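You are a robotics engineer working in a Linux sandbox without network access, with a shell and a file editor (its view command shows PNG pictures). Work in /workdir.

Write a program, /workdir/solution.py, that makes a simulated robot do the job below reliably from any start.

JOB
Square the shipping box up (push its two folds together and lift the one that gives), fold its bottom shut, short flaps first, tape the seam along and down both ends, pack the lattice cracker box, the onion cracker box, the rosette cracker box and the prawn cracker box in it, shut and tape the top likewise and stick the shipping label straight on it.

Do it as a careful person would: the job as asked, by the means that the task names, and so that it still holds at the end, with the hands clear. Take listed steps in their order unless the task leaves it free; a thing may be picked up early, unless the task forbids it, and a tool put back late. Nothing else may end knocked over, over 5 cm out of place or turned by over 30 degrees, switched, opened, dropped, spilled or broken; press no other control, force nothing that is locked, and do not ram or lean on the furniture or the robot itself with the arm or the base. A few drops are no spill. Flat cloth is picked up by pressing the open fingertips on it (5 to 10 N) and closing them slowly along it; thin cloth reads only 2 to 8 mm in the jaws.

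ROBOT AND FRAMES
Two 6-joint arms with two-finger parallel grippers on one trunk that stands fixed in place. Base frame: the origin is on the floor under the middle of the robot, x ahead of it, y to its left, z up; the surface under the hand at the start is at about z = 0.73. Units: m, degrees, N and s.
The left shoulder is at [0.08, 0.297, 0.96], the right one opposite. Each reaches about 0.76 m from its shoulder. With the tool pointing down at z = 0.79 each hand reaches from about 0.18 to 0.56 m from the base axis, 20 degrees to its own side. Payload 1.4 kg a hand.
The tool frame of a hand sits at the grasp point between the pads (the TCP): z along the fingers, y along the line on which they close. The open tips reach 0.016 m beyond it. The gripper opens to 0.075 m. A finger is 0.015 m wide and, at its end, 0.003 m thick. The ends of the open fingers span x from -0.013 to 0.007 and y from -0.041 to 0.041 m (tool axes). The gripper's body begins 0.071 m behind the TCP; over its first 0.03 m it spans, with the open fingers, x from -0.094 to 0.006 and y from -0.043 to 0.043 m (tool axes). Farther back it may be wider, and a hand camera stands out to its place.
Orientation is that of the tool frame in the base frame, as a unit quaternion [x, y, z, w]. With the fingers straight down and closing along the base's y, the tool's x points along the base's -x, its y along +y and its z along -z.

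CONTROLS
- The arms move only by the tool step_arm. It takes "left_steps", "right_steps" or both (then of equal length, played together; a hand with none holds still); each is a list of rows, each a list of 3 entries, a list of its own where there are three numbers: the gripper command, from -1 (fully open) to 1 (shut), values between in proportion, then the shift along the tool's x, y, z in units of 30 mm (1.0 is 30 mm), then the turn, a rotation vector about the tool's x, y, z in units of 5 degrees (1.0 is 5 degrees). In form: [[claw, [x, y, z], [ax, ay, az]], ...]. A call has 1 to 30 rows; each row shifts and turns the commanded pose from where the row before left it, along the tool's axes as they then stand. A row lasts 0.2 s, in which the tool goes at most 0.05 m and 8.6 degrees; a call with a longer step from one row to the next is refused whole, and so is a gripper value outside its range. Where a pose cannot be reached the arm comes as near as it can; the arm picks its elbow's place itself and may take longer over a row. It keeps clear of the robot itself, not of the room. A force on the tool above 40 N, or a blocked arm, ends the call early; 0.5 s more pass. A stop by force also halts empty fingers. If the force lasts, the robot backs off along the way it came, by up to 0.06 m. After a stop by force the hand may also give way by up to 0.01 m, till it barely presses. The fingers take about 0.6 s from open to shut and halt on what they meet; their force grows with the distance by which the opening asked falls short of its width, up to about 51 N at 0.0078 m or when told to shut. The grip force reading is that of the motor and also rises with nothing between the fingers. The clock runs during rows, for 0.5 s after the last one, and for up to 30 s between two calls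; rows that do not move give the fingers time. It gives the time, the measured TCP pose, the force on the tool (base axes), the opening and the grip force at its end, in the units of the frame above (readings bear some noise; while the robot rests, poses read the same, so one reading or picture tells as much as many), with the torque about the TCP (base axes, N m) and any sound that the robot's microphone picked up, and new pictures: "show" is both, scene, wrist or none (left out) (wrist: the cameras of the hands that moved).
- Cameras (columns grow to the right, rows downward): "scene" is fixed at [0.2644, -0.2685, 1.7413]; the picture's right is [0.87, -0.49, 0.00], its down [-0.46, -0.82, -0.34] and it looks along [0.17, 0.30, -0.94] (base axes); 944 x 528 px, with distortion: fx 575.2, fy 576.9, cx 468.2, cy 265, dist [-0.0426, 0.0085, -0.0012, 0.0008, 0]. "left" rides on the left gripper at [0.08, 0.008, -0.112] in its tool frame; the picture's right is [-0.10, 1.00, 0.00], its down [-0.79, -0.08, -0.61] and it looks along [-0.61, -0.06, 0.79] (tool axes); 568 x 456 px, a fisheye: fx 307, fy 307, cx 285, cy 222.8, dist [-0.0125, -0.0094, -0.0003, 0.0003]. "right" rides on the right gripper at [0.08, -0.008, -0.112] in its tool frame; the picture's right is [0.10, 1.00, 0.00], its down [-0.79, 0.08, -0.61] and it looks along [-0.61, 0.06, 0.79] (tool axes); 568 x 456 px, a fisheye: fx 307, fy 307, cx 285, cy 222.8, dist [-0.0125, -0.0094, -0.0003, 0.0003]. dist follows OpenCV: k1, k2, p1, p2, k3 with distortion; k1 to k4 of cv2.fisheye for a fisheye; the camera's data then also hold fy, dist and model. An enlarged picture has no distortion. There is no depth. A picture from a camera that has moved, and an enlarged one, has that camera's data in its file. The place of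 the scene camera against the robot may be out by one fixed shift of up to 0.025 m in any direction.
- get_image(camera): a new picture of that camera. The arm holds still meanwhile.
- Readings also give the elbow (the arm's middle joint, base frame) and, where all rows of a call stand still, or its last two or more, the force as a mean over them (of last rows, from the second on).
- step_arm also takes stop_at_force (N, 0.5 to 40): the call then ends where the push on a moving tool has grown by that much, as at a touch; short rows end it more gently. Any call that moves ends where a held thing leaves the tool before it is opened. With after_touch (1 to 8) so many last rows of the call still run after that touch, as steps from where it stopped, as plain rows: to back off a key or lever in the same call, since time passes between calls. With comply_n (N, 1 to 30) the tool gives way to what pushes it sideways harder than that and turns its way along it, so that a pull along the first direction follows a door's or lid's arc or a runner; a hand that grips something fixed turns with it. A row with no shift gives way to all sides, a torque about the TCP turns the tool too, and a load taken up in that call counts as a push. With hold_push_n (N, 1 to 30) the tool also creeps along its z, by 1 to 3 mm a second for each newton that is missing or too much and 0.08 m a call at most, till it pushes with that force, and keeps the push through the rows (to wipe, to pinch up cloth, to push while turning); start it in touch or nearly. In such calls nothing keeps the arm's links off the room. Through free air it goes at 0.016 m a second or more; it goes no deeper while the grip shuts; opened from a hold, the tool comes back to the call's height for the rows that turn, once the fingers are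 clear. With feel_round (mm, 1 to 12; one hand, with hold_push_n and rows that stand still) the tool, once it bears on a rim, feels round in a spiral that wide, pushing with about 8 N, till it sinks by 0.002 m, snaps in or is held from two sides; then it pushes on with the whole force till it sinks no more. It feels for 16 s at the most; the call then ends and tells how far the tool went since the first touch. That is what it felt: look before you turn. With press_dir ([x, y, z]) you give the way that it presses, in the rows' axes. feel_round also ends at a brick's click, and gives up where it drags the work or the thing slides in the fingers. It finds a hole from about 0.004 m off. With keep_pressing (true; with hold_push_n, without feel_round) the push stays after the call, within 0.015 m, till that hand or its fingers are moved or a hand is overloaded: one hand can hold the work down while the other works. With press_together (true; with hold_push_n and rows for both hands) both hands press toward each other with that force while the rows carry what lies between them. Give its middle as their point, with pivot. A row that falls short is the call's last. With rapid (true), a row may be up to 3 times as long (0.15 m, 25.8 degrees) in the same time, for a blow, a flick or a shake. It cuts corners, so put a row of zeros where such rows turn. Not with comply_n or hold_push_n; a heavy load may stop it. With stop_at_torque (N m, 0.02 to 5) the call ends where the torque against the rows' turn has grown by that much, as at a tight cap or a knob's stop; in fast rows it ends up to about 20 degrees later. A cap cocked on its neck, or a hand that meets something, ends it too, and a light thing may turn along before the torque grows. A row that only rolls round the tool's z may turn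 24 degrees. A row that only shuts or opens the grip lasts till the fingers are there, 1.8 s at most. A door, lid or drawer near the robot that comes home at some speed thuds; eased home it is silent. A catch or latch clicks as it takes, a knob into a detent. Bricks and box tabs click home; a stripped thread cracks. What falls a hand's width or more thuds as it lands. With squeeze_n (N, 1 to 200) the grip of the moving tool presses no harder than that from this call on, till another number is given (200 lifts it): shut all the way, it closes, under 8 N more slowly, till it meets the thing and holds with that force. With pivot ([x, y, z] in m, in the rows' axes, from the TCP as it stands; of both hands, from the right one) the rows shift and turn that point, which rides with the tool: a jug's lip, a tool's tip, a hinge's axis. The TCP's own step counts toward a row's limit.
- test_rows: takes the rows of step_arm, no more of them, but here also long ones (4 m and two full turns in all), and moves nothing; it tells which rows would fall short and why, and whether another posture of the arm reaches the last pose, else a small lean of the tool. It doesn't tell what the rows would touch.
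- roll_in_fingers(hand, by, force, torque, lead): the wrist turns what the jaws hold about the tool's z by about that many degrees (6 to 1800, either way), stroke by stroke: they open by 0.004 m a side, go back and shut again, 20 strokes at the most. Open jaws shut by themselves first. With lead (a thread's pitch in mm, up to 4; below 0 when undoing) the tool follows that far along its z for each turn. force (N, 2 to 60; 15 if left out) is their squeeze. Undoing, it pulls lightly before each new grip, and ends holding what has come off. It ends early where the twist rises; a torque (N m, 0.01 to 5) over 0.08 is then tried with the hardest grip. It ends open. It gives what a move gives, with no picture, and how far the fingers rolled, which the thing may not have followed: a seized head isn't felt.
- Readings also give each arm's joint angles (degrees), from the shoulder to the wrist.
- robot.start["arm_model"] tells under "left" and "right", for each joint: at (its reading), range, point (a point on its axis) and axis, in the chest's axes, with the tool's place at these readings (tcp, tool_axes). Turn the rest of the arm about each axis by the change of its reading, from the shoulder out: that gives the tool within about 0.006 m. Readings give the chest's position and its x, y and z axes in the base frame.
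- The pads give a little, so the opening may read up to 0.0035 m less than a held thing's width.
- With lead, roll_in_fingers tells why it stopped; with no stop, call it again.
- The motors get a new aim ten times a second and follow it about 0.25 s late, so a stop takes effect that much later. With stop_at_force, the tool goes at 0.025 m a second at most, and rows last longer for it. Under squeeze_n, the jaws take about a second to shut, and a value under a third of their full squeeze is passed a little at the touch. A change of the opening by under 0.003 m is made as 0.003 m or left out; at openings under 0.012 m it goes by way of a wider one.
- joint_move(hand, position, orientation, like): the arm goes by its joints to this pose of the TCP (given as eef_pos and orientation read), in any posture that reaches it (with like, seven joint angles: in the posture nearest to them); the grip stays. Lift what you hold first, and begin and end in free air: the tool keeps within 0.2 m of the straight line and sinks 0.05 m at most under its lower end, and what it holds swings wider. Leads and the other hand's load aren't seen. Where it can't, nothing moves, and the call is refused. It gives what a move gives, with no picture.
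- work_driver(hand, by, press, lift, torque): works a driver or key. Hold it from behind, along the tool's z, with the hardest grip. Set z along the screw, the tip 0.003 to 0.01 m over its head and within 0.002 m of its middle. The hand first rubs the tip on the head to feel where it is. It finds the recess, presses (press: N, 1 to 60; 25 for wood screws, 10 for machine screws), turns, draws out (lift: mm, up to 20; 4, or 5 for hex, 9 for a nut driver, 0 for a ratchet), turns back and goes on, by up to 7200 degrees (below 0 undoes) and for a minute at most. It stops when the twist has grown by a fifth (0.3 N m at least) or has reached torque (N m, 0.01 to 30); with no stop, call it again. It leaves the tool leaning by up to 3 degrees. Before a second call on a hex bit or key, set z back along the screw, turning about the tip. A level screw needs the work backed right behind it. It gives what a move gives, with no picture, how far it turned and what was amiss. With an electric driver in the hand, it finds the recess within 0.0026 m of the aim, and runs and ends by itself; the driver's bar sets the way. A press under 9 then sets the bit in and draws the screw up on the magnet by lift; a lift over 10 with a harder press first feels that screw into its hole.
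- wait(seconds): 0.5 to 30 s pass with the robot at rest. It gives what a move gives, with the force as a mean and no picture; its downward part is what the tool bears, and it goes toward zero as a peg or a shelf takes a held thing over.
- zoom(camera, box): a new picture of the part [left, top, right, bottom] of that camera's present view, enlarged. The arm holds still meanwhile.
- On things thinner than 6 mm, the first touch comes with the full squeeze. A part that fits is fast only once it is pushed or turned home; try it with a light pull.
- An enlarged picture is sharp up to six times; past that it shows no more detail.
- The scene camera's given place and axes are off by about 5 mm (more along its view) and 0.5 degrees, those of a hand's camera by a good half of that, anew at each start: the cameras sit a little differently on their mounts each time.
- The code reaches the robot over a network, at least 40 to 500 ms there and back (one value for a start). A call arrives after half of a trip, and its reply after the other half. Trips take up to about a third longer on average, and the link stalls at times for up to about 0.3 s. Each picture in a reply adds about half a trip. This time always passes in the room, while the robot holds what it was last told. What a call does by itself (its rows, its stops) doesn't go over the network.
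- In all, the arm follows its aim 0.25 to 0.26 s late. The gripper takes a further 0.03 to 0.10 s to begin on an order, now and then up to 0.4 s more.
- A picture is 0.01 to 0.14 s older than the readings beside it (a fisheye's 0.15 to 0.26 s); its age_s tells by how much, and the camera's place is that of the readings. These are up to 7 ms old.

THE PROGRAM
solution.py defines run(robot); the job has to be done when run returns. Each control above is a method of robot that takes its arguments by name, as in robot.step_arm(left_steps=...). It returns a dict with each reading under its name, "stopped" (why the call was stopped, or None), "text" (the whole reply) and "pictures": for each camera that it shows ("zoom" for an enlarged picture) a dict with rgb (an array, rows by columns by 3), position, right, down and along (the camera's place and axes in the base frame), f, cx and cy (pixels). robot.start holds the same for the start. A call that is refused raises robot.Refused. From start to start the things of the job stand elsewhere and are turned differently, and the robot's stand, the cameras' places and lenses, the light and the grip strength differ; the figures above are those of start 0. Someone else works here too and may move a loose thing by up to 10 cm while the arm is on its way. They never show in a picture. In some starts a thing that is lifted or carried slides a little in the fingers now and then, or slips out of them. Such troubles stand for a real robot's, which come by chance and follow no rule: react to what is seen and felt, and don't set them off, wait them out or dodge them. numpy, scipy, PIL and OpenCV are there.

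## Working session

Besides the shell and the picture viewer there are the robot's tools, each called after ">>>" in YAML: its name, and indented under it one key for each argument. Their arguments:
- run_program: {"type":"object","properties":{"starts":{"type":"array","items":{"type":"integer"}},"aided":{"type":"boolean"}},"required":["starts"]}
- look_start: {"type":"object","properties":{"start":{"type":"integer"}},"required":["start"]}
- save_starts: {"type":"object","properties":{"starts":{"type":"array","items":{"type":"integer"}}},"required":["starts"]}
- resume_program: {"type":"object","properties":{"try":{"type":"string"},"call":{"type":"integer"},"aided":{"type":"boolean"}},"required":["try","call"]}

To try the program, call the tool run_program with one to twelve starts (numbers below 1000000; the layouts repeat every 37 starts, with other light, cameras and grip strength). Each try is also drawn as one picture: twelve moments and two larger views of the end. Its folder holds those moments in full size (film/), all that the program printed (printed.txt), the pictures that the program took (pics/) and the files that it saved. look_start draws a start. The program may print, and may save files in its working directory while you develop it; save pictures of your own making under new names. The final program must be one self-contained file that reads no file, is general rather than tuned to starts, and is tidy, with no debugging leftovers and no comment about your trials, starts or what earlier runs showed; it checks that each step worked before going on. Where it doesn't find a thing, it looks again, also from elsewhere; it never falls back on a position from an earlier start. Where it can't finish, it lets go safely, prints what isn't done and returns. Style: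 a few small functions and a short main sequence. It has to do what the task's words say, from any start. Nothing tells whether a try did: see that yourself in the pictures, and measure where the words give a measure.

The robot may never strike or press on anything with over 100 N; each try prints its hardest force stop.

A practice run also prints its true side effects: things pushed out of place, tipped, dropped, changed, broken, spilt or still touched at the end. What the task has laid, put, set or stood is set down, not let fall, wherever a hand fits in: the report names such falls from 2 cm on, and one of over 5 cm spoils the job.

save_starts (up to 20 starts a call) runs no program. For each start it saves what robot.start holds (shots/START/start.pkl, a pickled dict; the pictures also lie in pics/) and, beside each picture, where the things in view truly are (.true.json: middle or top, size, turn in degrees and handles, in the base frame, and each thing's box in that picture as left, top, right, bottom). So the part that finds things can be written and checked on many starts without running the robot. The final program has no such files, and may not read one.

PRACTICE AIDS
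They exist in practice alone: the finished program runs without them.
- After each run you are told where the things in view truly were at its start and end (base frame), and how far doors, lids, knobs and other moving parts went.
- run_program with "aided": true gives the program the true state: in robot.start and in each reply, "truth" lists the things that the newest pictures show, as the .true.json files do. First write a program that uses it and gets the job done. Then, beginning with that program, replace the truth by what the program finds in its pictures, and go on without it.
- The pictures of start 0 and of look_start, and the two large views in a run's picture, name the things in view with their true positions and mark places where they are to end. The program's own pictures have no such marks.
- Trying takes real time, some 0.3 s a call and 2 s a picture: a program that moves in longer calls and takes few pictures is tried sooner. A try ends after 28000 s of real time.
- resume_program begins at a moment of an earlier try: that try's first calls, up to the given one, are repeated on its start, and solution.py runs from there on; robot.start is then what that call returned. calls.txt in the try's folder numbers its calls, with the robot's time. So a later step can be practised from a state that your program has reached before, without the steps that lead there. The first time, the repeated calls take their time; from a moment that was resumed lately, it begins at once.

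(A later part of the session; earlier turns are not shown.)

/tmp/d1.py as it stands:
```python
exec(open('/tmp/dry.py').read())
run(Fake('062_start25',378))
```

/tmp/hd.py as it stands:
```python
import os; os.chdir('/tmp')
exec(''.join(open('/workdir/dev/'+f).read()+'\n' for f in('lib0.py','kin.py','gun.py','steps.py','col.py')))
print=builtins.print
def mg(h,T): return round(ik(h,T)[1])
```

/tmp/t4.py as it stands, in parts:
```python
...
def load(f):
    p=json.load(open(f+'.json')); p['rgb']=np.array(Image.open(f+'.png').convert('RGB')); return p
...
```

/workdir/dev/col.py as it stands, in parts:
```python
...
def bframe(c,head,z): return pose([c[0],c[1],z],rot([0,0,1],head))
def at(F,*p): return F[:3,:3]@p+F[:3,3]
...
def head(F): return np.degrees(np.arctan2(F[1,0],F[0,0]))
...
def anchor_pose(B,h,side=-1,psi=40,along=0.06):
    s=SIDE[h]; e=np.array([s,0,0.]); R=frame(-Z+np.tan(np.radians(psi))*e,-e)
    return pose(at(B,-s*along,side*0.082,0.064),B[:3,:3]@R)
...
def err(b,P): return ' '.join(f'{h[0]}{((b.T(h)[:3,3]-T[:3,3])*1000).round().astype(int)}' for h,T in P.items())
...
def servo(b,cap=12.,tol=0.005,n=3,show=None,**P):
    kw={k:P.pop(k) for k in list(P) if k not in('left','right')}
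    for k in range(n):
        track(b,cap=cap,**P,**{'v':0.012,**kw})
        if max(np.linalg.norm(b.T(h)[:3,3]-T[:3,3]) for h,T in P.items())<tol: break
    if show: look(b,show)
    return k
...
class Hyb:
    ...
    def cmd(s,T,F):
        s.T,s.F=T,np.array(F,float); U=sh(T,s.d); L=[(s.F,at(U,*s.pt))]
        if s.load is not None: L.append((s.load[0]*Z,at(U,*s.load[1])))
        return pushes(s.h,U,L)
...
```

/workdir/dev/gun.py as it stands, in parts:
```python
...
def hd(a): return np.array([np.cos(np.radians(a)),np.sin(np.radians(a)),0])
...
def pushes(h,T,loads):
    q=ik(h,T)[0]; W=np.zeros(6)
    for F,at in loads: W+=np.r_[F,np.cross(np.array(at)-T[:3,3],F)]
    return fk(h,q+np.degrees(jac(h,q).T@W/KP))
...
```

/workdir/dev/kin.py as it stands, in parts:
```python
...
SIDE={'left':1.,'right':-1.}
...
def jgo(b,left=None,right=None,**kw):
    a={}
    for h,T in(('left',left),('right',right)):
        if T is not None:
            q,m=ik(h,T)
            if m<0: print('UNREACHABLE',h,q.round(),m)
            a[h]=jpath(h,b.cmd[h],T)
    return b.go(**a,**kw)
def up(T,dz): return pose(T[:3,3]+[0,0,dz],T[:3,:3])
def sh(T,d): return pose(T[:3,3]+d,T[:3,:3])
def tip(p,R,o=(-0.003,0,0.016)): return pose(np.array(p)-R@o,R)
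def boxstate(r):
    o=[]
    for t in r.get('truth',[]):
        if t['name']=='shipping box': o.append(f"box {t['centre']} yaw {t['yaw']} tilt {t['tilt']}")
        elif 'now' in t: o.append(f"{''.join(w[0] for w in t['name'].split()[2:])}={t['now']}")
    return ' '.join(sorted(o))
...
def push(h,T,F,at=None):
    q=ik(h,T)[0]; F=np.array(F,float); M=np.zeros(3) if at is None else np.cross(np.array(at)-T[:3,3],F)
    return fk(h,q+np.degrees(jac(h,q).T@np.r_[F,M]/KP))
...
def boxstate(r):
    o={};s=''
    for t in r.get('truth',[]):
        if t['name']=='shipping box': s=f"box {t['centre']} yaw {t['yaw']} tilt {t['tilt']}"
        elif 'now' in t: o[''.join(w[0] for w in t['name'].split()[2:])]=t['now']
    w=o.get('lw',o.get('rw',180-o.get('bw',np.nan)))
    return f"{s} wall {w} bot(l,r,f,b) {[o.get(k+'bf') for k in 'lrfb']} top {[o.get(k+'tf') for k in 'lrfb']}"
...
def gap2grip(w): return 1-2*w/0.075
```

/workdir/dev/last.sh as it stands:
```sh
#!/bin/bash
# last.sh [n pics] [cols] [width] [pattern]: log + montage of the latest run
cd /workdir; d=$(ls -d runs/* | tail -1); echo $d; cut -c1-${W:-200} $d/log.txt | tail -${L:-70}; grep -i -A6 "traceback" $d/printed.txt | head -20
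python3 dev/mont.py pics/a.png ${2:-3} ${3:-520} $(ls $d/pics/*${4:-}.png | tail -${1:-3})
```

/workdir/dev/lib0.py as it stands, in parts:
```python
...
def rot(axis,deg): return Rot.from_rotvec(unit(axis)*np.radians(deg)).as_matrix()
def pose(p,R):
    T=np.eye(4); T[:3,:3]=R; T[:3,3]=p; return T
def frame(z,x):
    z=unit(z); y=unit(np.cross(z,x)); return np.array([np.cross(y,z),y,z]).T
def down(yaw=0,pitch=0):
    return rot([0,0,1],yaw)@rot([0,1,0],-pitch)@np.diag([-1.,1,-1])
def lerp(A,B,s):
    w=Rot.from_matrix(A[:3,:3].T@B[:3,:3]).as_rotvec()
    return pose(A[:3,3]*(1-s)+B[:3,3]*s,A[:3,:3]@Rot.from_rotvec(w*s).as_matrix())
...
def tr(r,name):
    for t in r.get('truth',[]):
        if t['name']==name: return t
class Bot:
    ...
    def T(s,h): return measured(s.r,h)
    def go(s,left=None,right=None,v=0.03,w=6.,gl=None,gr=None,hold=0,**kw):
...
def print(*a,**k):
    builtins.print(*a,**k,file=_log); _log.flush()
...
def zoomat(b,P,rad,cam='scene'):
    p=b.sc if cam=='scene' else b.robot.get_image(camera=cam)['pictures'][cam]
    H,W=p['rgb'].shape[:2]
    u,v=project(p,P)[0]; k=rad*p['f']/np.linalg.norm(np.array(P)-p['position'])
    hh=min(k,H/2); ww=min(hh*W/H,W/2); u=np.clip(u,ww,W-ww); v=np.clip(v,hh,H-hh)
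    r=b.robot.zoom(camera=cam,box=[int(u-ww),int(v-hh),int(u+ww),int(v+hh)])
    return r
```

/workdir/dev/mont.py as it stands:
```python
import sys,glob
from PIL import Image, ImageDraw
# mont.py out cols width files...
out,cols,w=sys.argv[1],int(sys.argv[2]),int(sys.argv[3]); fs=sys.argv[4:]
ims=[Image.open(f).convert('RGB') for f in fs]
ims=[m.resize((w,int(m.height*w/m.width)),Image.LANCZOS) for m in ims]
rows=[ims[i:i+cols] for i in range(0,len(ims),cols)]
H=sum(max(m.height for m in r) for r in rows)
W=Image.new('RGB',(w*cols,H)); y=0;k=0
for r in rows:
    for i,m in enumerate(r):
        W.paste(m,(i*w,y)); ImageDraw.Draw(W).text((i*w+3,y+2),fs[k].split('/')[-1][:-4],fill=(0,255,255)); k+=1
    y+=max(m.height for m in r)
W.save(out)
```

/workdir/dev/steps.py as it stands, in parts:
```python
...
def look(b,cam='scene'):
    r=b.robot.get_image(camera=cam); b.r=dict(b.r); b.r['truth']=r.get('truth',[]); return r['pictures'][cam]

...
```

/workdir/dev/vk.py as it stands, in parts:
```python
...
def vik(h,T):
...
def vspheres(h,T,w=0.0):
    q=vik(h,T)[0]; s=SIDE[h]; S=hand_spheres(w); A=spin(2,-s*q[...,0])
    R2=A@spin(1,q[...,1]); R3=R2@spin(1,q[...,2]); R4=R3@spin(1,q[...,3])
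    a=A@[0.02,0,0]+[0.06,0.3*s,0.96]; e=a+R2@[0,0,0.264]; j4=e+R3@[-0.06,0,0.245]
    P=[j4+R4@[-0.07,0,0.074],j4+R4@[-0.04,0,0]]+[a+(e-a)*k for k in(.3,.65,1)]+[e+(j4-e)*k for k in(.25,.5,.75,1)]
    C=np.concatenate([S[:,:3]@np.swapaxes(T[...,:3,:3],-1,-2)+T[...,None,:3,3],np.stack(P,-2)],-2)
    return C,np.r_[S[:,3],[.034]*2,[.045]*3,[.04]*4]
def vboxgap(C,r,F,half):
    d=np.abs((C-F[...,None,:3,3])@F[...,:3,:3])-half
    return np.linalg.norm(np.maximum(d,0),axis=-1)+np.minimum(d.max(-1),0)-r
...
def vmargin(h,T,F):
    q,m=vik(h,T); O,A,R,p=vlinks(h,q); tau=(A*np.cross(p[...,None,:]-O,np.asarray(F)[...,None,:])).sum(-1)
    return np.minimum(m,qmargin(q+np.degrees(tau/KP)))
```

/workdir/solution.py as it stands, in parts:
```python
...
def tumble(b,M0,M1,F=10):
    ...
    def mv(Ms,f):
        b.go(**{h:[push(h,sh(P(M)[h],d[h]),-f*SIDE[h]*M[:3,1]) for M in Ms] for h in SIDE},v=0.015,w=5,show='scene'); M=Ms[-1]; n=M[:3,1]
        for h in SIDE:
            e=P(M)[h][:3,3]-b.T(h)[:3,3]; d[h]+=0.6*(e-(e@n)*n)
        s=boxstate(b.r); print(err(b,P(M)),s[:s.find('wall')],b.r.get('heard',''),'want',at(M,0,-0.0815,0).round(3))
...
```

```bash
cd /workdir; cat > dev/fl.py <<'E'
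def clamp_pose(h,lam,psi,zc=-0.008):
    e=np.array([0,-SIDE[h],0]); d=rot([0,1,0],psi)@[0,0,-1.]; l=np.radians(lam)
    return tip(-0.082*e+[0,0,zc],frame(np.sin(l)*e+np.cos(l)*d,np.sin(l)*d-np.cos(l)*e),(-0.013,0,0.016))
LA=(50,55,62,70); PS=range(0,360,10)
CL={h:np.array([[clamp_pose(h,l,p) for p in PS] for l in LA]) for h in SIDE}
def clamp_search(h,Ms):
    Ms=np.array(Ms); T=Ms[:,None,None]@CL[h][None]; m=vmargin(h,T,-10*SIDE[h]*Ms[:,None,None,:3,1]); C,r=vspheres(h,T,0.06)
    m=np.minimum(np.minimum(m,((C[...,2]-r).min(-1)-0.75)*1000),20); i=m.max(1).min(0).argmax(); k=(m[:,:,i]-0.1*abs(np.array(LA)-56)).argmax(1)
    print(h,round(m.max(1).min(0)[i]),PS[i],[LA[j] for j in k]); return T[range(len(Ms)),k,i]
def boxat(c,hdg,k):
    return bframe(c,hdg,(0.861,0.842,0.786)[k])@pose([0,0,0],rot([0,1,0],90*k))
def swing(M0,M1): return [M0,up(M0,0.03)]+[up(lerp(M0,M1,s),0.025+0.04*np.sin(np.pi*s)) for s in(0.25,0.5,0.75,1)]+[M1]
def tumble(b,M0,M1,F=10):
    Ms=swing(M0,M1); W={h:clamp_search(h,Ms) for h in SIDE}
    P=lambda k,o=0: {h:sh(W[h][k],o*SIDE[h]*Ms[k][:3,1]) for h in SIDE}
    g=gap2grip(0.06); jgo(b,**P(0,0.04),gl=g,gr=g); servo(b,**P(0,0.015),n=2)
    d={h:b.cmd[h][:3,3]-P(0,0.015)[h][:3,3] for h in SIDE}
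    def mv(ks,f):
        b.go(**{h:[push(h,sh(W[h][k],d[h]),-f*SIDE[h]*Ms[k][:3,1]) for k in ks] for h in SIDE},v=0.015,w=5,show='scene'); k=ks[-1]; n=Ms[k][:3,1]
        for h in SIDE:
            e=W[h][k][:3,3]-b.T(h)[:3,3]; d[h]+=0.6*(e-(e@n)*n)
        s=boxstate(b.r); print(err(b,P(k)),s[:s.find('wall')],b.r.get('heard',''),'want',at(Ms[k],0,-0.0815,0).round(3))
    mv([0],F); mv([1],F); mv([2,3],F); mv([4,5],F)
    mv([6],F); mv([6],0); b.go(**P(6,0.05),v=0.015,show='scene'); print(boxstate(b.r))
E
cat > dev/e31.py <<'E'
def run(robot):
    b=Bot(robot,'062_start25'); jgo(b,left=pose([0.3,0.2,1.0],down(-20,40)),right=pose([0.3,-0.42,0.98],down(20,30)))
    M0=boxat((0.505,-0.149),-36,0); M1,M2=boxat((0.49,-0.05),-10,1),boxat((0.45,-0.04),-14,2)
    tumble(b,M0,M1); tumble(b,M1,M2)
    b.go(**{h:up(b.cmd[h],0.1) for h in SIDE})
    jgo(b,left=pose([0.3,0.3,1.0],down(-20,40)),right=pose([0.3,-0.42,0.98],down(20,30)),show='scene')
E
dev/mk.sh dev/lib0.py dev/kin.py dev/gun.py dev/steps.py dev/col.py dev/vk.py dev/tp.py dev/fl.py dev/e31.py; sed 's/+=0.6\*(e/+=0.0*(e/' -i solution.py;  python3 /tmp/d1.py 2>&1 | cut -c1-220 | grep -v want | head -20; dev/mk.sh dev/lib0.py dev/kin.py dev/gun.py dev/steps.py dev/col.py dev/vk.py dev/tp.py dev/fl.py dev/e31.py
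```

```text
left 19 280 [50, 50, 50, 50, 55, 62, 55]
right 13 310 [50, 50, 55, 55, 55, 62, 62]
LOW {'left': 9, 'right': 3} 192 ['tumble:658'] {'left': array([ 11.,  65.,  45.,  79.,  35., -89.]), 'right': array([ -5.,  61.,  65.,  85.,  25., -80.])}
 wall nan bot(l,r,f,b) [None, None, None, None] top [None, None, None, None]
left 10 190 [70, 70, 55, 55, 55, 55, 50]
right 15 210 [50, 55, 55, 55, 55, 55, 50]
 wall nan bot(l,r,f,b) [None, None, None, None] top [None, None, None, None]
  clamp left [ 12.  60.  40.  92.  40. -93.] -4
LOW {'left': 1, 'right': 18} 267 [] {'left': array([ 12.,  60.,  40.,  87.,  40., -93.]), 'right': array([ -0.,  36.,  87.,  70.,  35., -69.])}
LOW {'left': 4, 'right': 19} 300 ['jgo:137'] {'left': array([ -8., -32., 129.,  47.,  72., -22.]), 'right': array([-34., -12., 116.,  57.,  66., -50.])}
```

>>> resume_program:
  try: "062_start25"
  call: 201
  aided: true

```text
start 25: the program ran to its end; ended at 438 s after 24 calls; force stops 0; side effects: none; picture: runs/066_start25/film.png
truly, at the start (base frame, m): shipping box middle [0.487, -0.078, 0.732], turned -96.0 degrees; lattice cracker box middle [0.438, 0.198, 0.749], turned -59.0 degrees; shipping box inside top [0.443, -0.074, 0.813], turned -96.0 degrees; onion cracker box middle [0.428, 0.38, 0.749], turned -116.0 degrees; rosette cracker box middle [0.608, 0.143, 0.749], turned 148.0 degrees; prawn cracker box middle [0.547, 0.274, 0.749], turned -74.0 degrees; shipping label middle [0.665, 0.283, 0.805], turned -54.0 degrees; shipping box left bottom flap middle [0.403, -0.04, 0.738], turned to 0.0 degrees (shut 90.0, open 0.0); shipping box front bottom flap middle [0.396, -0.069, 0.732], turned to 0.0 degrees (shut 90.0, open 0.0); shipping box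 back bottom flap middle [0.381, -0.229, 0.741], turned to 0.0 degrees (shut 90.0, open 0.0); shipping box left wall middle [0.49, -0.048, 0.738], turned to 2.0 degrees (shut 90.0, open 0.0); shipping box back wall middle [0.472, -0.238, 0.741], turned to 178.0 degrees (shut 90.0, open 0.0); label feeder middle [0.686, 0.298, 0.767], turned -54.0 degrees; shipping box left top flap middle [0.577, -0.057, 0.738], turned to 0.0 degrees (shut 90.0, open 0.0); shipping box front top flap middle [0.578, -0.087, 0.732], turned to 0.0 degrees (shut 90.0, open 0.0); shipping box back top flap middle [0.562, -0.247, 0.741], turned to 0.0 degrees (shut 90.0, open 0.0)
truly, at the end (base frame, m): shipping box middle [0.462, -0.128, 0.861], turned -14.0 degrees; lattice cracker box middle [0.438, 0.198, 0.749], turned -59.0 degrees; shipping box inside top [0.482, -0.049, 0.906], turned -14.0 degrees; onion cracker box middle [0.428, 0.38, 0.749], turned -116.0 degrees; rosette cracker box middle [0.612, 0.147, 0.749], turned 149.0 degrees; prawn cracker box middle [0.553, 0.275, 0.749], turned -74.0 degrees; shipping label middle [0.665, 0.283, 0.805], turned -54.0 degrees; red tape gun middle [0.491, -0.47, 0.759], turned 46.0 degrees; shipping box left wall middle [0.376, -0.022, 0.861], turned to 87.6 degrees (shut 90.0, open 0.0); shipping box left bottom flap middle [0.415, -0.034, 0.907], turned to 91.4 degrees (shut 90.0, open 0.0); shipping box back wall middle [0.508, 0.029, 0.861], turned to 92.4 degrees (shut 90.0, open 0.0); shipping box back bottom flap middle [0.498, -0.01, 0.912], turned to 89.7 degrees (shut 90.0, open 0.0); shipping box front bottom flap middle [0.472, -0.089, 0.912], turned to 90.2 degrees (shut 90.0, open 0.0); shipping box left top flap middle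 [0.376, -0.022, 0.774], turned to -0.9 degrees (shut 90.0, open 0.0); shipping box front top flap middle [0.462, -0.127, 0.77], turned to 2.1 degrees (shut 90.0, open 0.0); shipping box back top flap middle [0.508, 0.029, 0.77], turned to 0.1 degrees (shut 90.0, open 0.0)
truly, parts that move: shipping box left bottom flap turns from 90 (shut) to 0 (open) degrees: 0 at the start, 0 to 91.6 on the way, 91.4 at the end; shipping box front bottom flap turns from 90 (shut) to 0 (open) degrees: 0 at the start, 0 to 90.3 on the way, 90.2 at the end; shipping box back bottom flap turns from 90 (shut) to 0 (open) degrees: 0 at the start, 0 to 89.8 on the way, 89.7 at the end; shipping box left wall turns from 90 (shut) to 0 (open) degrees: 2 at the start, 2 to 87.6 on the way, 87.6 at the end; shipping box back wall turns from 90 (shut) to 0 (open) degrees: 178 at the start, 92.4 to 178 on the way, 92.4 at the end; shipping box left top flap turns from 90 (shut) to 0 (open) degrees: 0 at the start, -1 to 0 on the way, -0.9 at the end; shipping box front top flap turns from 90 (shut) to 0 (open) degrees: 0 at the start, -1.4 to 2.1 on the way, 2.1 at the end; shipping box back top flap turns from 90 (shut) to 0 (open) degrees: 0 at the start, -0.6 to 4.9 on the way, 0.1 at the end
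```

```bash
cd /workdir; W=170 dev/last.sh 15 5 380
```

```text
runs/066_start25
left 19 280 [50, 50, 50, 50, 55, 62, 55]
right 13 310 [50, 50, 55, 55, 55, 62, 62]
l[-14  -9  -4] r[-1  5  2] box [0.453, -0.216, 0.864] yaw -36.0 tilt 91   want [ 0.457 -0.215  0.861]
l[-15  -8 -24] r[ 0  5 -4] box [0.454, -0.215, 0.872] yaw -36.0 tilt 91   want [ 0.457 -0.215  0.891]
l[ -6 -13  -2] r[ 4  2 -2] box [0.49, -0.189, 0.913] yaw -25.0 tilt 94   want [ 0.466 -0.174  0.924]
l[  2 -12  14] r[ 0  3 11] box [0.517, -0.143, 0.898] yaw -11.0 tilt 89   want [ 0.476 -0.13   0.867]
l[ -1 -11   9] r[7 3 4] box [0.472, -0.133, 0.884] yaw -11.0 tilt 88   want [ 0.476 -0.13   0.842]
l[ 0 -5 -2] r[ 1  0 -6] box [0.451, -0.128, 0.861] yaw -9.0 tilt 90   want [ 0.476 -0.13   0.842]
box [0.451, -0.128, 0.861] yaw -9.0 tilt 90 wall 87.6 bot(l,r,f,b) [91.4, 93.2, 90.3, 89.7] top [-1.0, None, None, 1.1]
left 10 190 [70, 70, 55, 55, 55, 55, 50]
right 15 210 [50, 55, 55, 55, 55, 55, 50]
l[-6 -2  5] r[-5 10 10] box [0.454, -0.124, 0.862] yaw -10.0 tilt 90   want [ 0.476 -0.13   0.842]
l[-2 -3 -6] r[-1  9 -1] box [0.458, -0.125, 0.881] yaw -10.0 tilt 90   want [ 0.476 -0.13   0.872]
l[-3 -7  8] r[7 6 8] box [0.465, -0.126, 0.861] yaw -12.0 tilt 90   want [ 0.453 -0.125  0.878]
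l[-1 -8 10] r[ 6  5 -1] box [0.463, -0.126, 0.861] yaw -13.0 tilt 90   want [ 0.43  -0.119  0.811]
l[  5 -12  17] r[4 5 4] box [0.462, -0.128, 0.861] yaw -14.0 tilt 90   want [ 0.43  -0.119  0.786]
l[ 3  0 -5] r[2 1 0] box [0.462, -0.128, 0.861] yaw -14.0 tilt 90   want [ 0.43  -0.119  0.786]
box [0.462, -0.128, 0.861] yaw -14.0 tilt 90 wall 87.6 bot(l,r,f,b) [91.4, 93.1, 90.2, 89.7] top [-0.9, None, None, 0.1]
  clamp left [ 12.  60.  40.  92.  40. -93.] -4
```

View /workdir/pics/a.png

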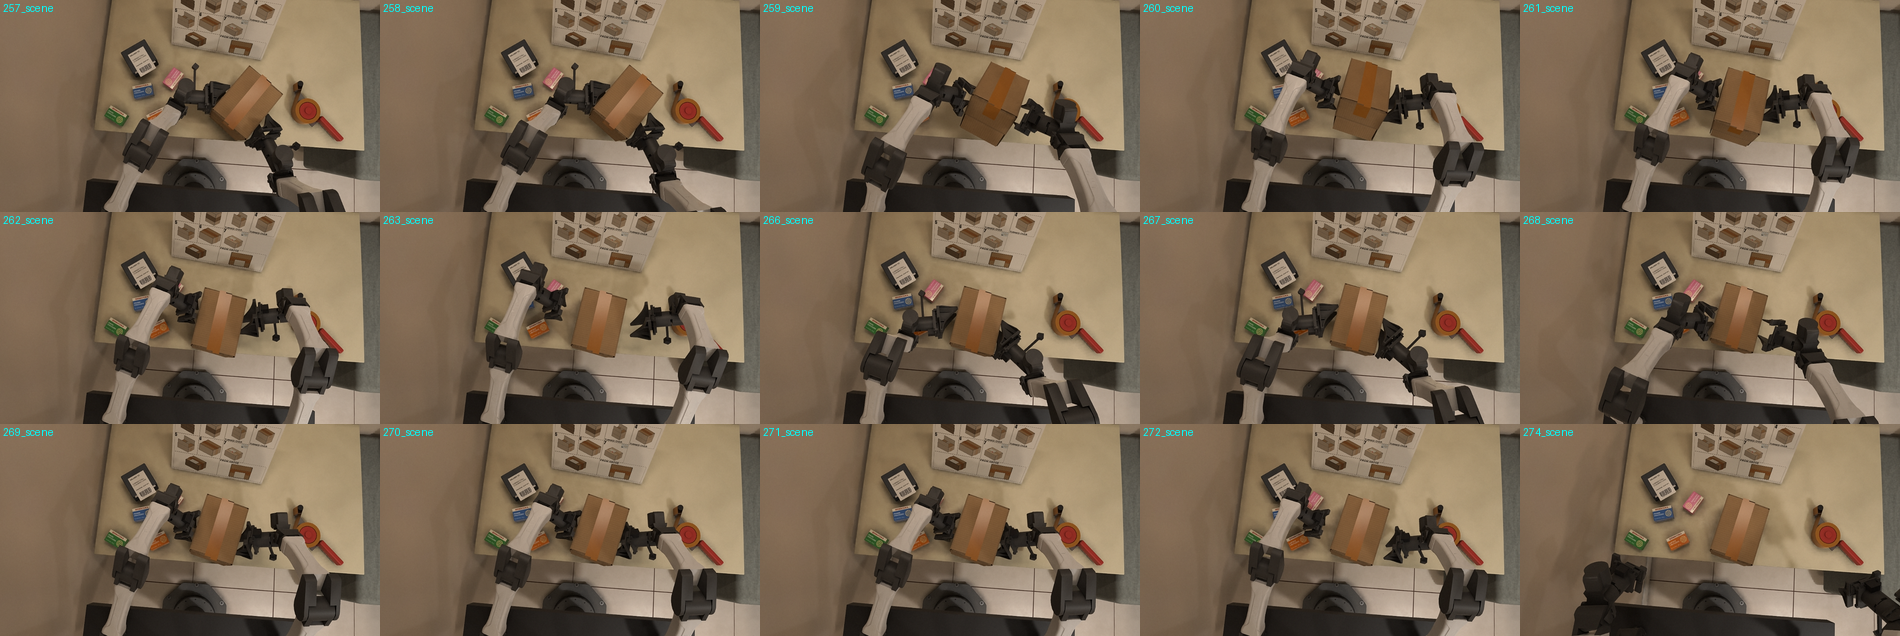

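```bash
cd /workdir
cat > /tmp/t12.py <<'E'
exec(open('/tmp/hd.py').read()); exec(open('/workdir/dev/vk.py').read())
import itertools
# upright frame U: origin wall centre, z toward open end
G=[];N=[]
for side,e,half,w in(('n',[0,-1,0],0.082,0.107),('f',[0,1,0],0.082,0.107),('l',[-1,0,0],0.112,0.076),('r',[1,0,0],0.112,0.076)):
    e=np.array(e,float); t=np.cross(Z,e)
    for psi in(-70,-55,-40,-20,0,20,40,55,70):
        for sx in(1,-1):
            z=-Z*np.cos(np.radians(psi))+t*np.sin(np.radians(psi))
            al=-np.sign(psi)*(w-0.047) if abs(psi)>30 else 0
            G.append(pose(half*e+al*t+0.114*Z,frame(z,sx*np.cross(e,z)))); N.append((side,psi,sx))
G=np.array(G)
def score(h,Us):
    T=np.array(Us)[:,None]@G[None]; m=vik(h,T)[1]; C,r=vspheres(h,T,0.04)
    m=np.minimum(m,((C[...,2]-r).min(-1)-0.75)*1000)
    g=vboxgap(C,r,np.array(Us)[:,None]@pose([0,0,0.04],np.eye(3)),np.array([0.112,0.082,0.09])); keep=[i for i in range(len(r)) if i not in(0,1,2,3,9,10,11,12)]
    m=np.minimum(m,g[...,keep].min(-1)*2000).min(0); i=m.argmax(); return round(m[i]),h,N[i]
for ax,z1,hs in(([0,1,0],0.842,(-55,-40,-25,-10)),([1,0,0],0.812,(-70,-85,-100))):
 for sg in(1,-1):
  for h2 in(-25,-40,-85):
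    o=[]
    for x,y,h1 in itertools.product((0.45,0.5),(-0.12,-0.05),hs):
        U1=bframe((x,y),h1,z1)@pose([0,0,0],rot(ax,-90*sg))
        for f in(0,180):
            U2=bframe((0.46,-0.06),h2+f,0.786); Us=[U1,up(U1,.03)]+[up(lerp(U1,U2,s),0.03+0.03*np.sin(np.pi*s)) for s in(.25,.5,.75,1)]+[U2]
            o+=[score(h,Us)+(x,y,h1,f) for h in SIDE]
    o.sort(); print(ax,sg,h2,o[-1],o[-6])
E
time python3 /tmp/t12.py
```

```text
[0, 1, 0] 1 -25 (18, 'right', ('n', -40, -1), 0.5, -0.05, -10, 180) (18, 'right', ('n', -40, -1), 0.45, -0.05, -25, 180)
[0, 1, 0] 1 -40 (27, 'right', ('f', 40, 1), 0.5, -0.05, -10, 180) (27, 'right', ('f', 40, 1), 0.45, -0.12, -25, 180)
[0, 1, 0] 1 -85 (27, 'right', ('n', -40, -1), 0.5, -0.05, -10, 0) (27, 'right', ('n', -40, -1), 0.45, -0.12, -10, 0)
[0, 1, 0] -1 -25 (14, 'right', ('l', -55, 1), 0.5, -0.05, -55, 0) (1, 'right', ('l', -55, 1), 0.45, -0.05, -40, 0)
[0, 1, 0] -1 -40 (14, 'right', ('l', -55, 1), 0.5, -0.05, -55, 0) (1, 'right', ('l', -55, 1), 0.45, -0.05, -40, 0)
[0, 1, 0] -1 -85 (14, 'right', ('l', -55, 1), 0.5, -0.05, -55, 0) (1, 'right', ('l', -55, 1), 0.45, -0.05, -40, 0)
[1, 0, 0] 1 -25 (0, 'left', ('n', 55, -1), 0.45, -0.12, -70, 0) (-46, 'left', ('n', 70, 1), 0.5, -0.12, -85, 0)
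[1, 0, 0] 1 -40 (0, 'left', ('n', 55, -1), 0.45, -0.12, -70, 0) (-56, 'left', ('n', 70, 1), 0.5, -0.12, -85, 0)
[1, 0, 0] 1 -85 (-8, 'left', ('n', 70, -1), 0.5, -0.05, -70, 0) (-54, 'right', ('r', 70, 1), 0.45, -0.05, -100, 0)
[1, 0, 0] -1 -25 (28, 'left', ('l', 40, 1), 0.5, -0.05, -100, 0) (28, 'left', ('l', 40, 1), 0.45, -0.12, -100, 0)
[1, 0, 0] -1 -40 (13, 'right', ('l', 55, -1), 0.45, -0.05, -100, 180) (3, 'left', ('l', 40, 1), 0.5, -0.05, -70, 0)
[1, 0, 0] -1 -85 (13, 'right', ('l', 40, -1), 0.45, -0.05, -100, 180) (5, 'left', ('f', -40, 1), 0.45, -0.12, -70, 0)
real	0m2.188s
user	0m2.080s
sys	0m0.102s
```

```bash
cd /workdir; cat > dev/fl.py <<'E'
def clamp_pose(h,lam,psi):
    e=np.array([0,-SIDE[h],0]); d=rot([0,1,0],psi)@[0,0,-1.]; l=np.radians(lam)
    return tip(-0.082*e,frame(np.sin(l)*e+np.cos(l)*d,np.sin(l)*d-np.cos(l)*e),(-0.013,0,0.016))
PAR=[(l,p) for l in(50,56,62) for p in range(0,360,10)]
CL={h:np.array([clamp_pose(h,*p) for p in PAR]) for h in SIDE}
def clamp_search(h,Ms):
    Ms=np.array(Ms); T=Ms[:,None]@CL[h][None]; m=vmargin(h,T,-8*SIDE[h]*Ms[:,None,:3,1]); C,r=vspheres(h,T,0.0)
    m=np.minimum(m,((C[...,2]-r).min(-1)-0.77)*1000).min(0); i=m.argmax(); print(h,round(m[i]),PAR[i]); return T[:,i]
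def tumble(b,M0,M1,F=8,roll=25):
    A=M0@pose([-0.072,0,-0.01],np.eye(3)); E=M1@pose([-0.01,0,0.072],rot([0,1,0],roll))
    K=lambda s,z: pose(np.r_[lerp(A,E,s)[:2,3],z],lerp(A,E,s)[:3,:3])
    Ms=[A,K(0.2,0.9),K(0.5,0.95),K(1,0.965),E]; W={h:clamp_search(h,Ms) for h in SIDE}
    P=lambda k,o=0: {h:sh(W[h][k],o*SIDE[h]*Ms[k][:3,1]) for h in SIDE}
    jgo(b,**P(0,0.04),gl=1,gr=1); servo(b,**P(0,0.015),n=2)
    d={h:b.cmd[h][:3,3]-P(0,0.015)[h][:3,3] for h in SIDE}
    def mv(ks,f,dz=0):
        b.go(**{h:[push(h,sh(W[h][k],d[h]+dz*Z),-f*SIDE[h]*Ms[k][:3,1]) for k in ks] for h in SIDE},v=0.015,w=5,show='scene'); k=ks[-1]; n=Ms[k][:3,1]
        for h in SIDE:
            e=W[h][k][:3,3]-b.T(h)[:3,3]; d[h]+=0.6*(e-(e@n)*n)
        s=boxstate(b.r); t=tr(b.r,'shipping box front bottom flap') or tr(b.r,'shipping box back bottom flap'); print(err(b,P(k)),s[:s.find('wall')],b.r.get('heard',''),t and t['axis'])
    for k in range(4): mv([k],F)
    mv([4],F,-0.012); mv([4],0); b.go(**P(4,0.04),v=0.015,show='scene'); print(boxstate(b.r))
def stand_by_flap(b,h,U1,U2):
    G=anchor_pose(up(np.eye(4),0.05),h,along=0.06); T=U1@G; A=sh(T,-0.06*T[:3,2])
    jgo(b,**{h:A,'g'+h[0]:-0.5}); servo(b,**{h:T},n=2); b.go(**{'g'+h[0]:1},hold=4,show='scene'); print('w',b.r[h+'_grip_width'],boxstate(b.r))
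    Us=[up(U1,.035)]+[up(lerp(U1,U2,s),0.03+0.035*np.sin(np.pi*s)) for s in(.25,.5,.75,1)]+[up(U2,-0.003)]
    for U in Us:
        b.go(**{h:pushes(h,U@G,[(1.2*Z,U[:3,3])])},v=0.015,w=5,show='scene'); print(err(b,{h:U@G}),boxstate(b.r),b.r.get('heard',''))
E
cat > dev/e31.py <<'E'
def run(robot):
    b=Bot(robot,'062_start25'); jgo(b,left=pose([0.3,0.2,1.0],down(-20,40)),right=pose([0.3,-0.42,0.98],down(20,30)))
    M0=bframe((0.505,-0.149),-36,0.861); M1=bframe((0.49,-0.08),-20,0.842)
    tumble(b,M0,M1)
    jgo(b,left=pose([0.3,0.25,1.0],down(-20,40))); look(b)
    t=tr(b.r,'shipping box'); M1=bframe(np.array(t['centre'])+0.0815*hd(t['yaw']+90),t['yaw'],0.842) if t else M1
    print(M1[:3,3],head(M1),t)
    stand_by_flap(b,'right',M1@pose([0,0,0],rot([0,1,0],-90)),bframe((0.47,-0.05),-80,0.786))
E
dev/mk.sh dev/lib0.py dev/kin.py dev/gun.py dev/steps.py dev/col.py dev/vk.py dev/tp.py dev/fl.py dev/e31.py; sed 's/+=0.6\*(e/+=0.0*(e/' -i solution.py;  python3 /tmp/d1.py 2>&1 | cut -c1-220 | grep -v want | head -30; dev/mk.sh dev/lib0.py dev/kin.py dev/gun.py dev/steps.py dev/col.py dev/vk.py dev/tp.py dev/fl.py dev/e31.py; python3 -c "
import json
for t in json.load(open('/workdir/shots/25/pics/000_scene.true.json'))['things']:
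    if t['name'] in ('shipping box','shipping box front bottom flap','shipping label','lattice cracker box'): print(t)"
```

```text
left 18 (50, 280)
right 26 (50, 350)
l[-39 -28  -1] r[22 22 31]   [] None
l[-37 -29   2] r[18 22 26]   [] None
l[-35 -31   4] r[13 22 19]   [] None
l[-30 -34   7] r[ 7 25 14]   [] None
l[-30 -34  -5] r[ 9 25  4]   [] None
l[0 0 0] r[0 0 0]   [] None
 wall nan bot(l,r,f,b) [None, None, None, None] top [None, None, None, None]
[ 0.49  -0.08   0.842] -19.999999999999996 None
w 0.02  wall nan bot(l,r,f,b) [None, None, None, None] top [None, None, None, None]
r[3 1 8]  wall nan bot(l,r,f,b) [None, None, None, None] top [None, None, None, None] []
r[5 2 7]  wall nan bot(l,r,f,b) [None, None, None, None] top [None, None, None, None] []
r[5 2 6]  wall nan bot(l,r,f,b) [None, None, None, None] top [None, None, None, None] []
r[5 3 5]  wall nan bot(l,r,f,b) [None, None, None, None] top [None, None, None, None] []
r[4 3 5]  wall nan bot(l,r,f,b) [None, None, None, None] top [None, None, None, None] []
r[4 4 5]  wall nan bot(l,r,f,b) [None, None, None, None] top [None, None, None, None] []
{'name': 'shipping box', 'centre': [0.487, -0.078, 0.732], 'size': [0.22, 0.101, 0.004], 'yaw': -96.0, 'tilt': 0, 'foot_top_z': [0.73, 0.733]}
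{'name': 'lattice cracker box', 'centre': [0.438, 0.198, 0.749], 'size': [0.085, 0.054, 0.038], 'yaw': -59.0, 'tilt': 0, 'foot_top_z': [0.73, 0.768], 'box': [373, 266, 422, 317]}
{'name': 'shipping label', 'centre': [0.665, 0.283, 0.805], 'size': [0.076, 0.114, 0.0], 'yaw': -54.0, 'tilt': 0, 'foot_top_z': [0.804, 0.806], 'box': [318, 115, 388, 192]}
{'name': 'shipping box front bottom flap', 'centre': [0.396, -0.069, 0.732], 'handles': [[0.368, -0.031, 0.732]], 'moves': 'turns', 'axis': [0.1, 1.0, 0.0], 'pivot': [0.437, -0.073, 0.732], 'now': 0.0, 'shut_open': [90.0, 0.0], 'box': [479, 310, 600, 362]}
```

>>> resume_program:
  try: "062_start25"
  call: 201
  aided: true

```text
start 25: the program ran to its end; ended at 439 s after 25 calls; force stops 0; side effects: order carton back bottom is still touched; picture: runs/067_start25/film.png
truly, at the start (base frame, m): shipping box middle [0.487, -0.078, 0.732], turned -96.0 degrees; lattice cracker box middle [0.438, 0.198, 0.749], turned -59.0 degrees; shipping box inside top [0.443, -0.074, 0.813], turned -96.0 degrees; onion cracker box middle [0.428, 0.38, 0.749], turned -116.0 degrees; rosette cracker box middle [0.608, 0.143, 0.749], turned 148.0 degrees; prawn cracker box middle [0.547, 0.274, 0.749], turned -74.0 degrees; shipping label middle [0.665, 0.283, 0.805], turned -54.0 degrees; shipping box left bottom flap middle [0.403, -0.04, 0.738], turned to 0.0 degrees (shut 90.0, open 0.0); shipping box front bottom flap middle [0.396, -0.069, 0.732], turned to 0.0 degrees (shut 90.0, open 0.0); shipping box back bottom flap middle [0.381, -0.229, 0.741], turned to 0.0 degrees (shut 90.0, open 0.0); shipping box left wall middle [0.49, -0.048, 0.738], turned to 2.0 degrees (shut 90.0, open 0.0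); shipping box back wall middle [0.472, -0.238, 0.741], turned to 178.0 degrees (shut 90.0, open 0.0); label feeder middle [0.686, 0.298, 0.767], turned -54.0 degrees; shipping box left top flap middle [0.577, -0.057, 0.738], turned to 0.0 degrees (shut 90.0, open 0.0); shipping box front top flap middle [0.578, -0.087, 0.732], turned to 0.0 degrees (shut 90.0, open 0.0); shipping box back top flap middle [0.562, -0.247, 0.741], turned to 0.0 degrees (shut 90.0, open 0.0)
truly, at the end (base frame, m): shipping box middle [0.409, -0.193, 0.86], turned -16.0 degrees; lattice cracker box middle [0.438, 0.198, 0.749], turned -59.0 degrees; shipping box inside top [0.432, -0.115, 0.905], turned -16.0 degrees; onion cracker box middle [0.428, 0.38, 0.749], turned -116.0 degrees; rosette cracker box middle [0.612, 0.147, 0.749], turned 149.0 degrees; prawn cracker box middle [0.547, 0.274, 0.749], turned -74.0 degrees; shipping label middle [0.665, 0.283, 0.805], turned -54.0 degrees; shipping box left bottom flap middle [0.366, -0.098, 0.907], turned to 91.5 degrees (shut 90.0, open 0.0); shipping box front bottom flap middle [0.42, -0.155, 0.911], turned to 90.3 degrees (shut 90.0, open 0.0); shipping box back bottom flap middle [0.449, -0.077, 0.912], turned to 89.8 degrees (shut 90.0, open 0.0); shipping box right bottom flap middle [0.504, -0.134, 0.905], turned to 93.2 degrees (shut 90.0, open 0.0); shipping box left wall middle [0.327, -0.084, 0.861], turned to 87.6 degrees (shut 90.0, open 0.0); shipping box back wall middle [0.461, -0.038, 0.861], turned to 92.4 degrees (shut 90.0, open 0.0); shipping box right wall middle [0.542, -0.147, 0.861], turned to 87.6 degrees (shut 90.0, open 0.0); shipping box left top flap middle [0.328, -0.084, 0.773], turned to 0.1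 degrees (shut 90.0, open 0.0); shipping box front top flap middle [0.411, -0.186, 0.77], turned to 10.2 degrees (shut 90.0, open 0.0)
truly, parts that move: shipping box left bottom flap turns from 90 (shut) to 0 (open) degrees: 0 at the start, 0 to 91.6 on the way, 91.5 at the end; shipping box front bottom flap turns from 90 (shut) to 0 (open) degrees: 0 at the start, 0 to 90.3 on the way, 90.3 at the end; shipping box back bottom flap turns from 90 (shut) to 0 (open) degrees: 0 at the start, 0 to 89.8 on the way, 89.8 at the end; shipping box left wall turns from 90 (shut) to 0 (open) degrees: 2 at the start, 2 to 87.6 on the way, 87.6 at the end; shipping box back wall turns from 90 (shut) to 0 (open) degrees: 178 at the start, 92.4 to 178 on the way, 92.4 at the end; shipping box left top flap turns from 90 (shut) to 0 (open) degrees: 0 at the start, -1 to 1.3 on the way, 0.1 at the end; shipping box front top flap turns from 90 (shut) to 0 (open) degrees: 0 at the start, 0 to 10.2 on the way, 10.2 at the end; shipping box back top flap turns from 90 (shut) to 0 (open) degrees: 0 at the start, -1.6 to 5.6 on the way, 5.6 at the end
```

```bash
cd /workdir; W=170 dev/last.sh 15 5 380
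```

```text
runs/067_start25
left 18 (50, 280)
right 26 (50, 350)
l[-9 -6 -2] r[9 3 9] box [0.458, -0.212, 0.873] yaw -36.0 tilt 94   [-0.81, 0.59, 0.0]
l[-10  -7 -22] r[6 7 0] box [0.468, -0.204, 0.902] yaw -35.0 tilt 99   [-0.8, 0.57, 0.15]
l[-32 -31   1] r[ 9 21 12] box [0.44, -0.205, 0.861] yaw -32.0 tilt 90   [-0.85, 0.52, 0.0]
l[-24 -42   6] r[ 6 29  3] box [0.44, -0.205, 0.861] yaw -32.0 tilt 90   [-0.85, 0.52, 0.0]
l[-18 -45   8] r[20 32  9] box [0.44, -0.205, 0.861] yaw -32.0 tilt 90   [-0.85, 0.52, 0.0]
l[ 11 -12  -1] r[12 18  8] box [0.44, -0.205, 0.861] yaw -32.0 tilt 90   [-0.85, 0.52, 0.0]
box [0.44, -0.205, 0.861] yaw -32.0 tilt 90 wall 87.6 bot(l,r,f,b) [91.5, 93.3, 90.3, 89.8] top [-1.0, None, None, 1.5]
[ 0.4832 -0.1359  0.842 ] -31.999999999999993 {'name': 'shipping box', 'centre': [0.44, -0.205, 0.861], 'size': [0.22, 0.101, 0.004], 'yaw': -32.0, 'tilt': 90, 'foot_top_
w 0.0 box [0.362, -0.231, 0.853] yaw -37.0 tilt 83 wall 87.6 bot(l,r,f,b) [91.5, 93.2, 90.3, 89.8] top [-0.3, None, None, -1.1]
r[ 3 -2  4] box [0.406, -0.203, 0.86] yaw -16.0 tilt 89 wall 87.6 bot(l,r,f,b) [91.5, 93.2, 90.3, 89.8] top [0.1, None, None, -0.9] 
r[ 3  0 -1] box [0.406, -0.203, 0.86] yaw -16.0 tilt 89 wall 87.6 bot(l,r,f,b) [91.5, 93.2, 90.3, 89.8] top [0.1, None, None, -0.9] 
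r[3 1 2] box [0.406, -0.203, 0.86] yaw -16.0 tilt 89 wall 87.6 bot(l,r,f,b) [91.5, 93.2, 90.3, 89.8] top [0.1, None, None, -0.9] 
r[2 0 3] box [0.406, -0.203, 0.86] yaw -16.0 tilt 89 wall 87.6 bot(l,r,f,b) [91.5, 93.2, 90.3, 89.8] top [0.1, None, None, -0.9] 
r[3 3 8] box [0.406, -0.203, 0.86] yaw -16.0 tilt 89 wall 87.6 bot(l,r,f,b) [91.5, 93.2, 90.3, 89.8] top [0.1, None, None, -0.9] 
r[ 8 13 28] box [0.409, -0.193, 0.861] yaw -16.0 tilt 90 wall 87.6 bot(l,r,f,b) [91.5, 93.2, 90.3, 89.8] top [0.1, None, None, 5.6] 
```

View /workdir/pics/a.png

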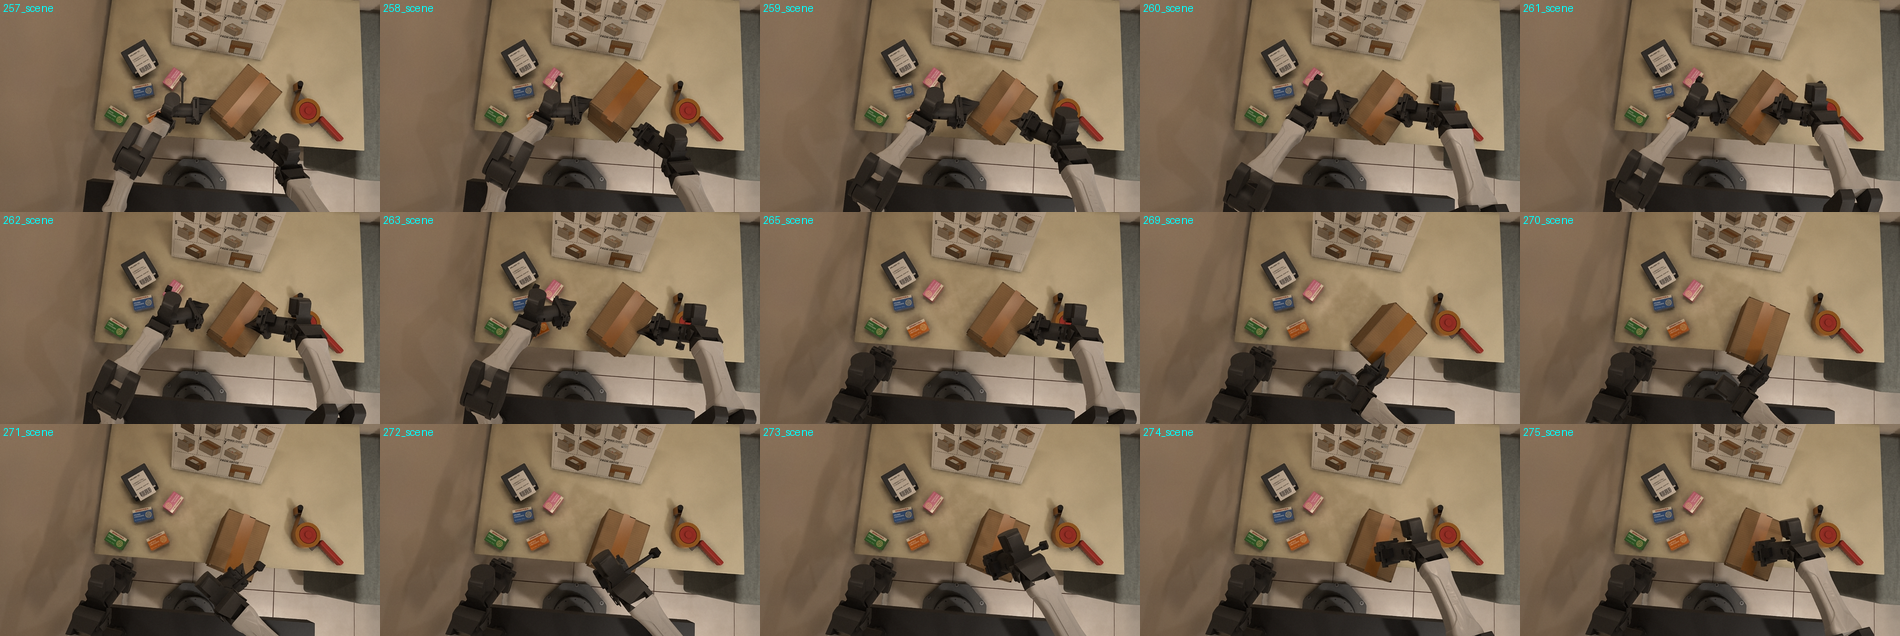

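```bash
cd /workdir; cat > dev/e33.py <<'E'
def run(robot):
    global PAR,CL
    b=Bot(robot,'062_start25'); jgo(b,left=pose([0.3,0.2,1.0],down(-20,40)),right=pose([0.3,-0.42,0.98],down(20,30)))
    PAR=[(l,p) for l in(64,) for p in range(0,360,10)]; CL={h:np.array([clamp_pose(h,*p) for p in PAR]) for h in SIDE}
    M0=bframe((0.505,-0.149),-36,0.861); M1=bframe((0.49,-0.08),-20,0.842); F=12
    A=M0@pose([-0.065,0,-0.012],np.eye(3)); E=M1@pose([-0.01,0,0.065],rot([0,1,0],20))
    K=lambda s,z: pose(np.r_[lerp(A,E,s)[:2,3],z],lerp(A,E,s)[:3,:3])
    Ms=[A,K(0.05,0.87),K(0.15,0.89),K(0.3,0.91),K(0.5,0.93),K(0.75,0.95),K(1,0.96),K(1,0.93),E]; W={h:clamp_search(h,Ms) for h in SIDE}
    P=lambda k,o=0: {h:sh(W[h][k],o*SIDE[h]*Ms[k][:3,1]) for h in SIDE}
    jgo(b,**P(0,0.04),gl=1,gr=1); servo(b,**P(0,0.015),n=2)
    d={h:b.cmd[h][:3,3]-P(0,0.015)[h][:3,3] for h in SIDE}
    def mv(k,f,dz=0):
        b.go(**{h:push(h,sh(W[h][k],d[h]+dz*Z),-f*SIDE[h]*Ms[k][:3,1]) for h in SIDE},v=0.015,w=5,show='scene'); n=Ms[k][:3,1]
        for h in SIDE:
            e=W[h][k][:3,3]-b.T(h)[:3,3]; d[h]+=0.6*(e-(e@n)*n)
        s=boxstate(b.r); t=tr(b.r,'shipping box front bottom flap') or tr(b.r,'shipping box back bottom flap')
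        print(k,[((b.T(h)[:3,3]-W[h][k][:3,3])@Ms[k][:3,:3]*1000).round() for h in SIDE],[np.degrees(Rot.from_matrix(W[h][k][:3,:3].T@b.T(h)[:3,:3]).as_rotvec()).round() for h in SIDE],s[:s.find('wall')],b.r.get('heard',''),t and t['axis'])
        if k in(0,2): zoomat(b,Ms[k][:3,3],0.15)
        return b.T('left')[:3,3]@n-b.T('right')[:3,3]@n
    mv(0,3); w=mv(0,F)
    for k in range(1,9):
        if mv(k,F)<w-0.03: return
    mv(8,F,-0.012); mv(8,0); b.go(**P(8,0.04),v=0.015,show='scene'); print(boxstate(b.r))
E
dev/mk.sh dev/lib0.py dev/kin.py dev/gun.py dev/steps.py dev/col.py dev/vk.py dev/tp.py dev/fl.py dev/e33.py; sed 's/+=0.6\*(e/+=0.0*(e/' -i solution.py;  python3 /tmp/d1.py 2>&1 | cut -c1-220 | grep -v array | head -30; dev/mk.sh dev/lib0.py dev/kin.py dev/gun.py dev/steps.py dev/col.py dev/vk.py dev/tp.py dev/fl.py dev/e33.py
```

```text
left 4 (64, 280)
right 20 (64, 0)
UNREACHABLE left [  15.   60.   88.  -17.    7. -122.] -4.078358678365149
  clamp left [  16.   57.   91.  -17.    9. -117.] 1
  clamp left [  15.   60.   88.  -17.    7. -122.] -4
 wall nan bot(l,r,f,b) [None, None, None, None] top [None, None, None, None]
```

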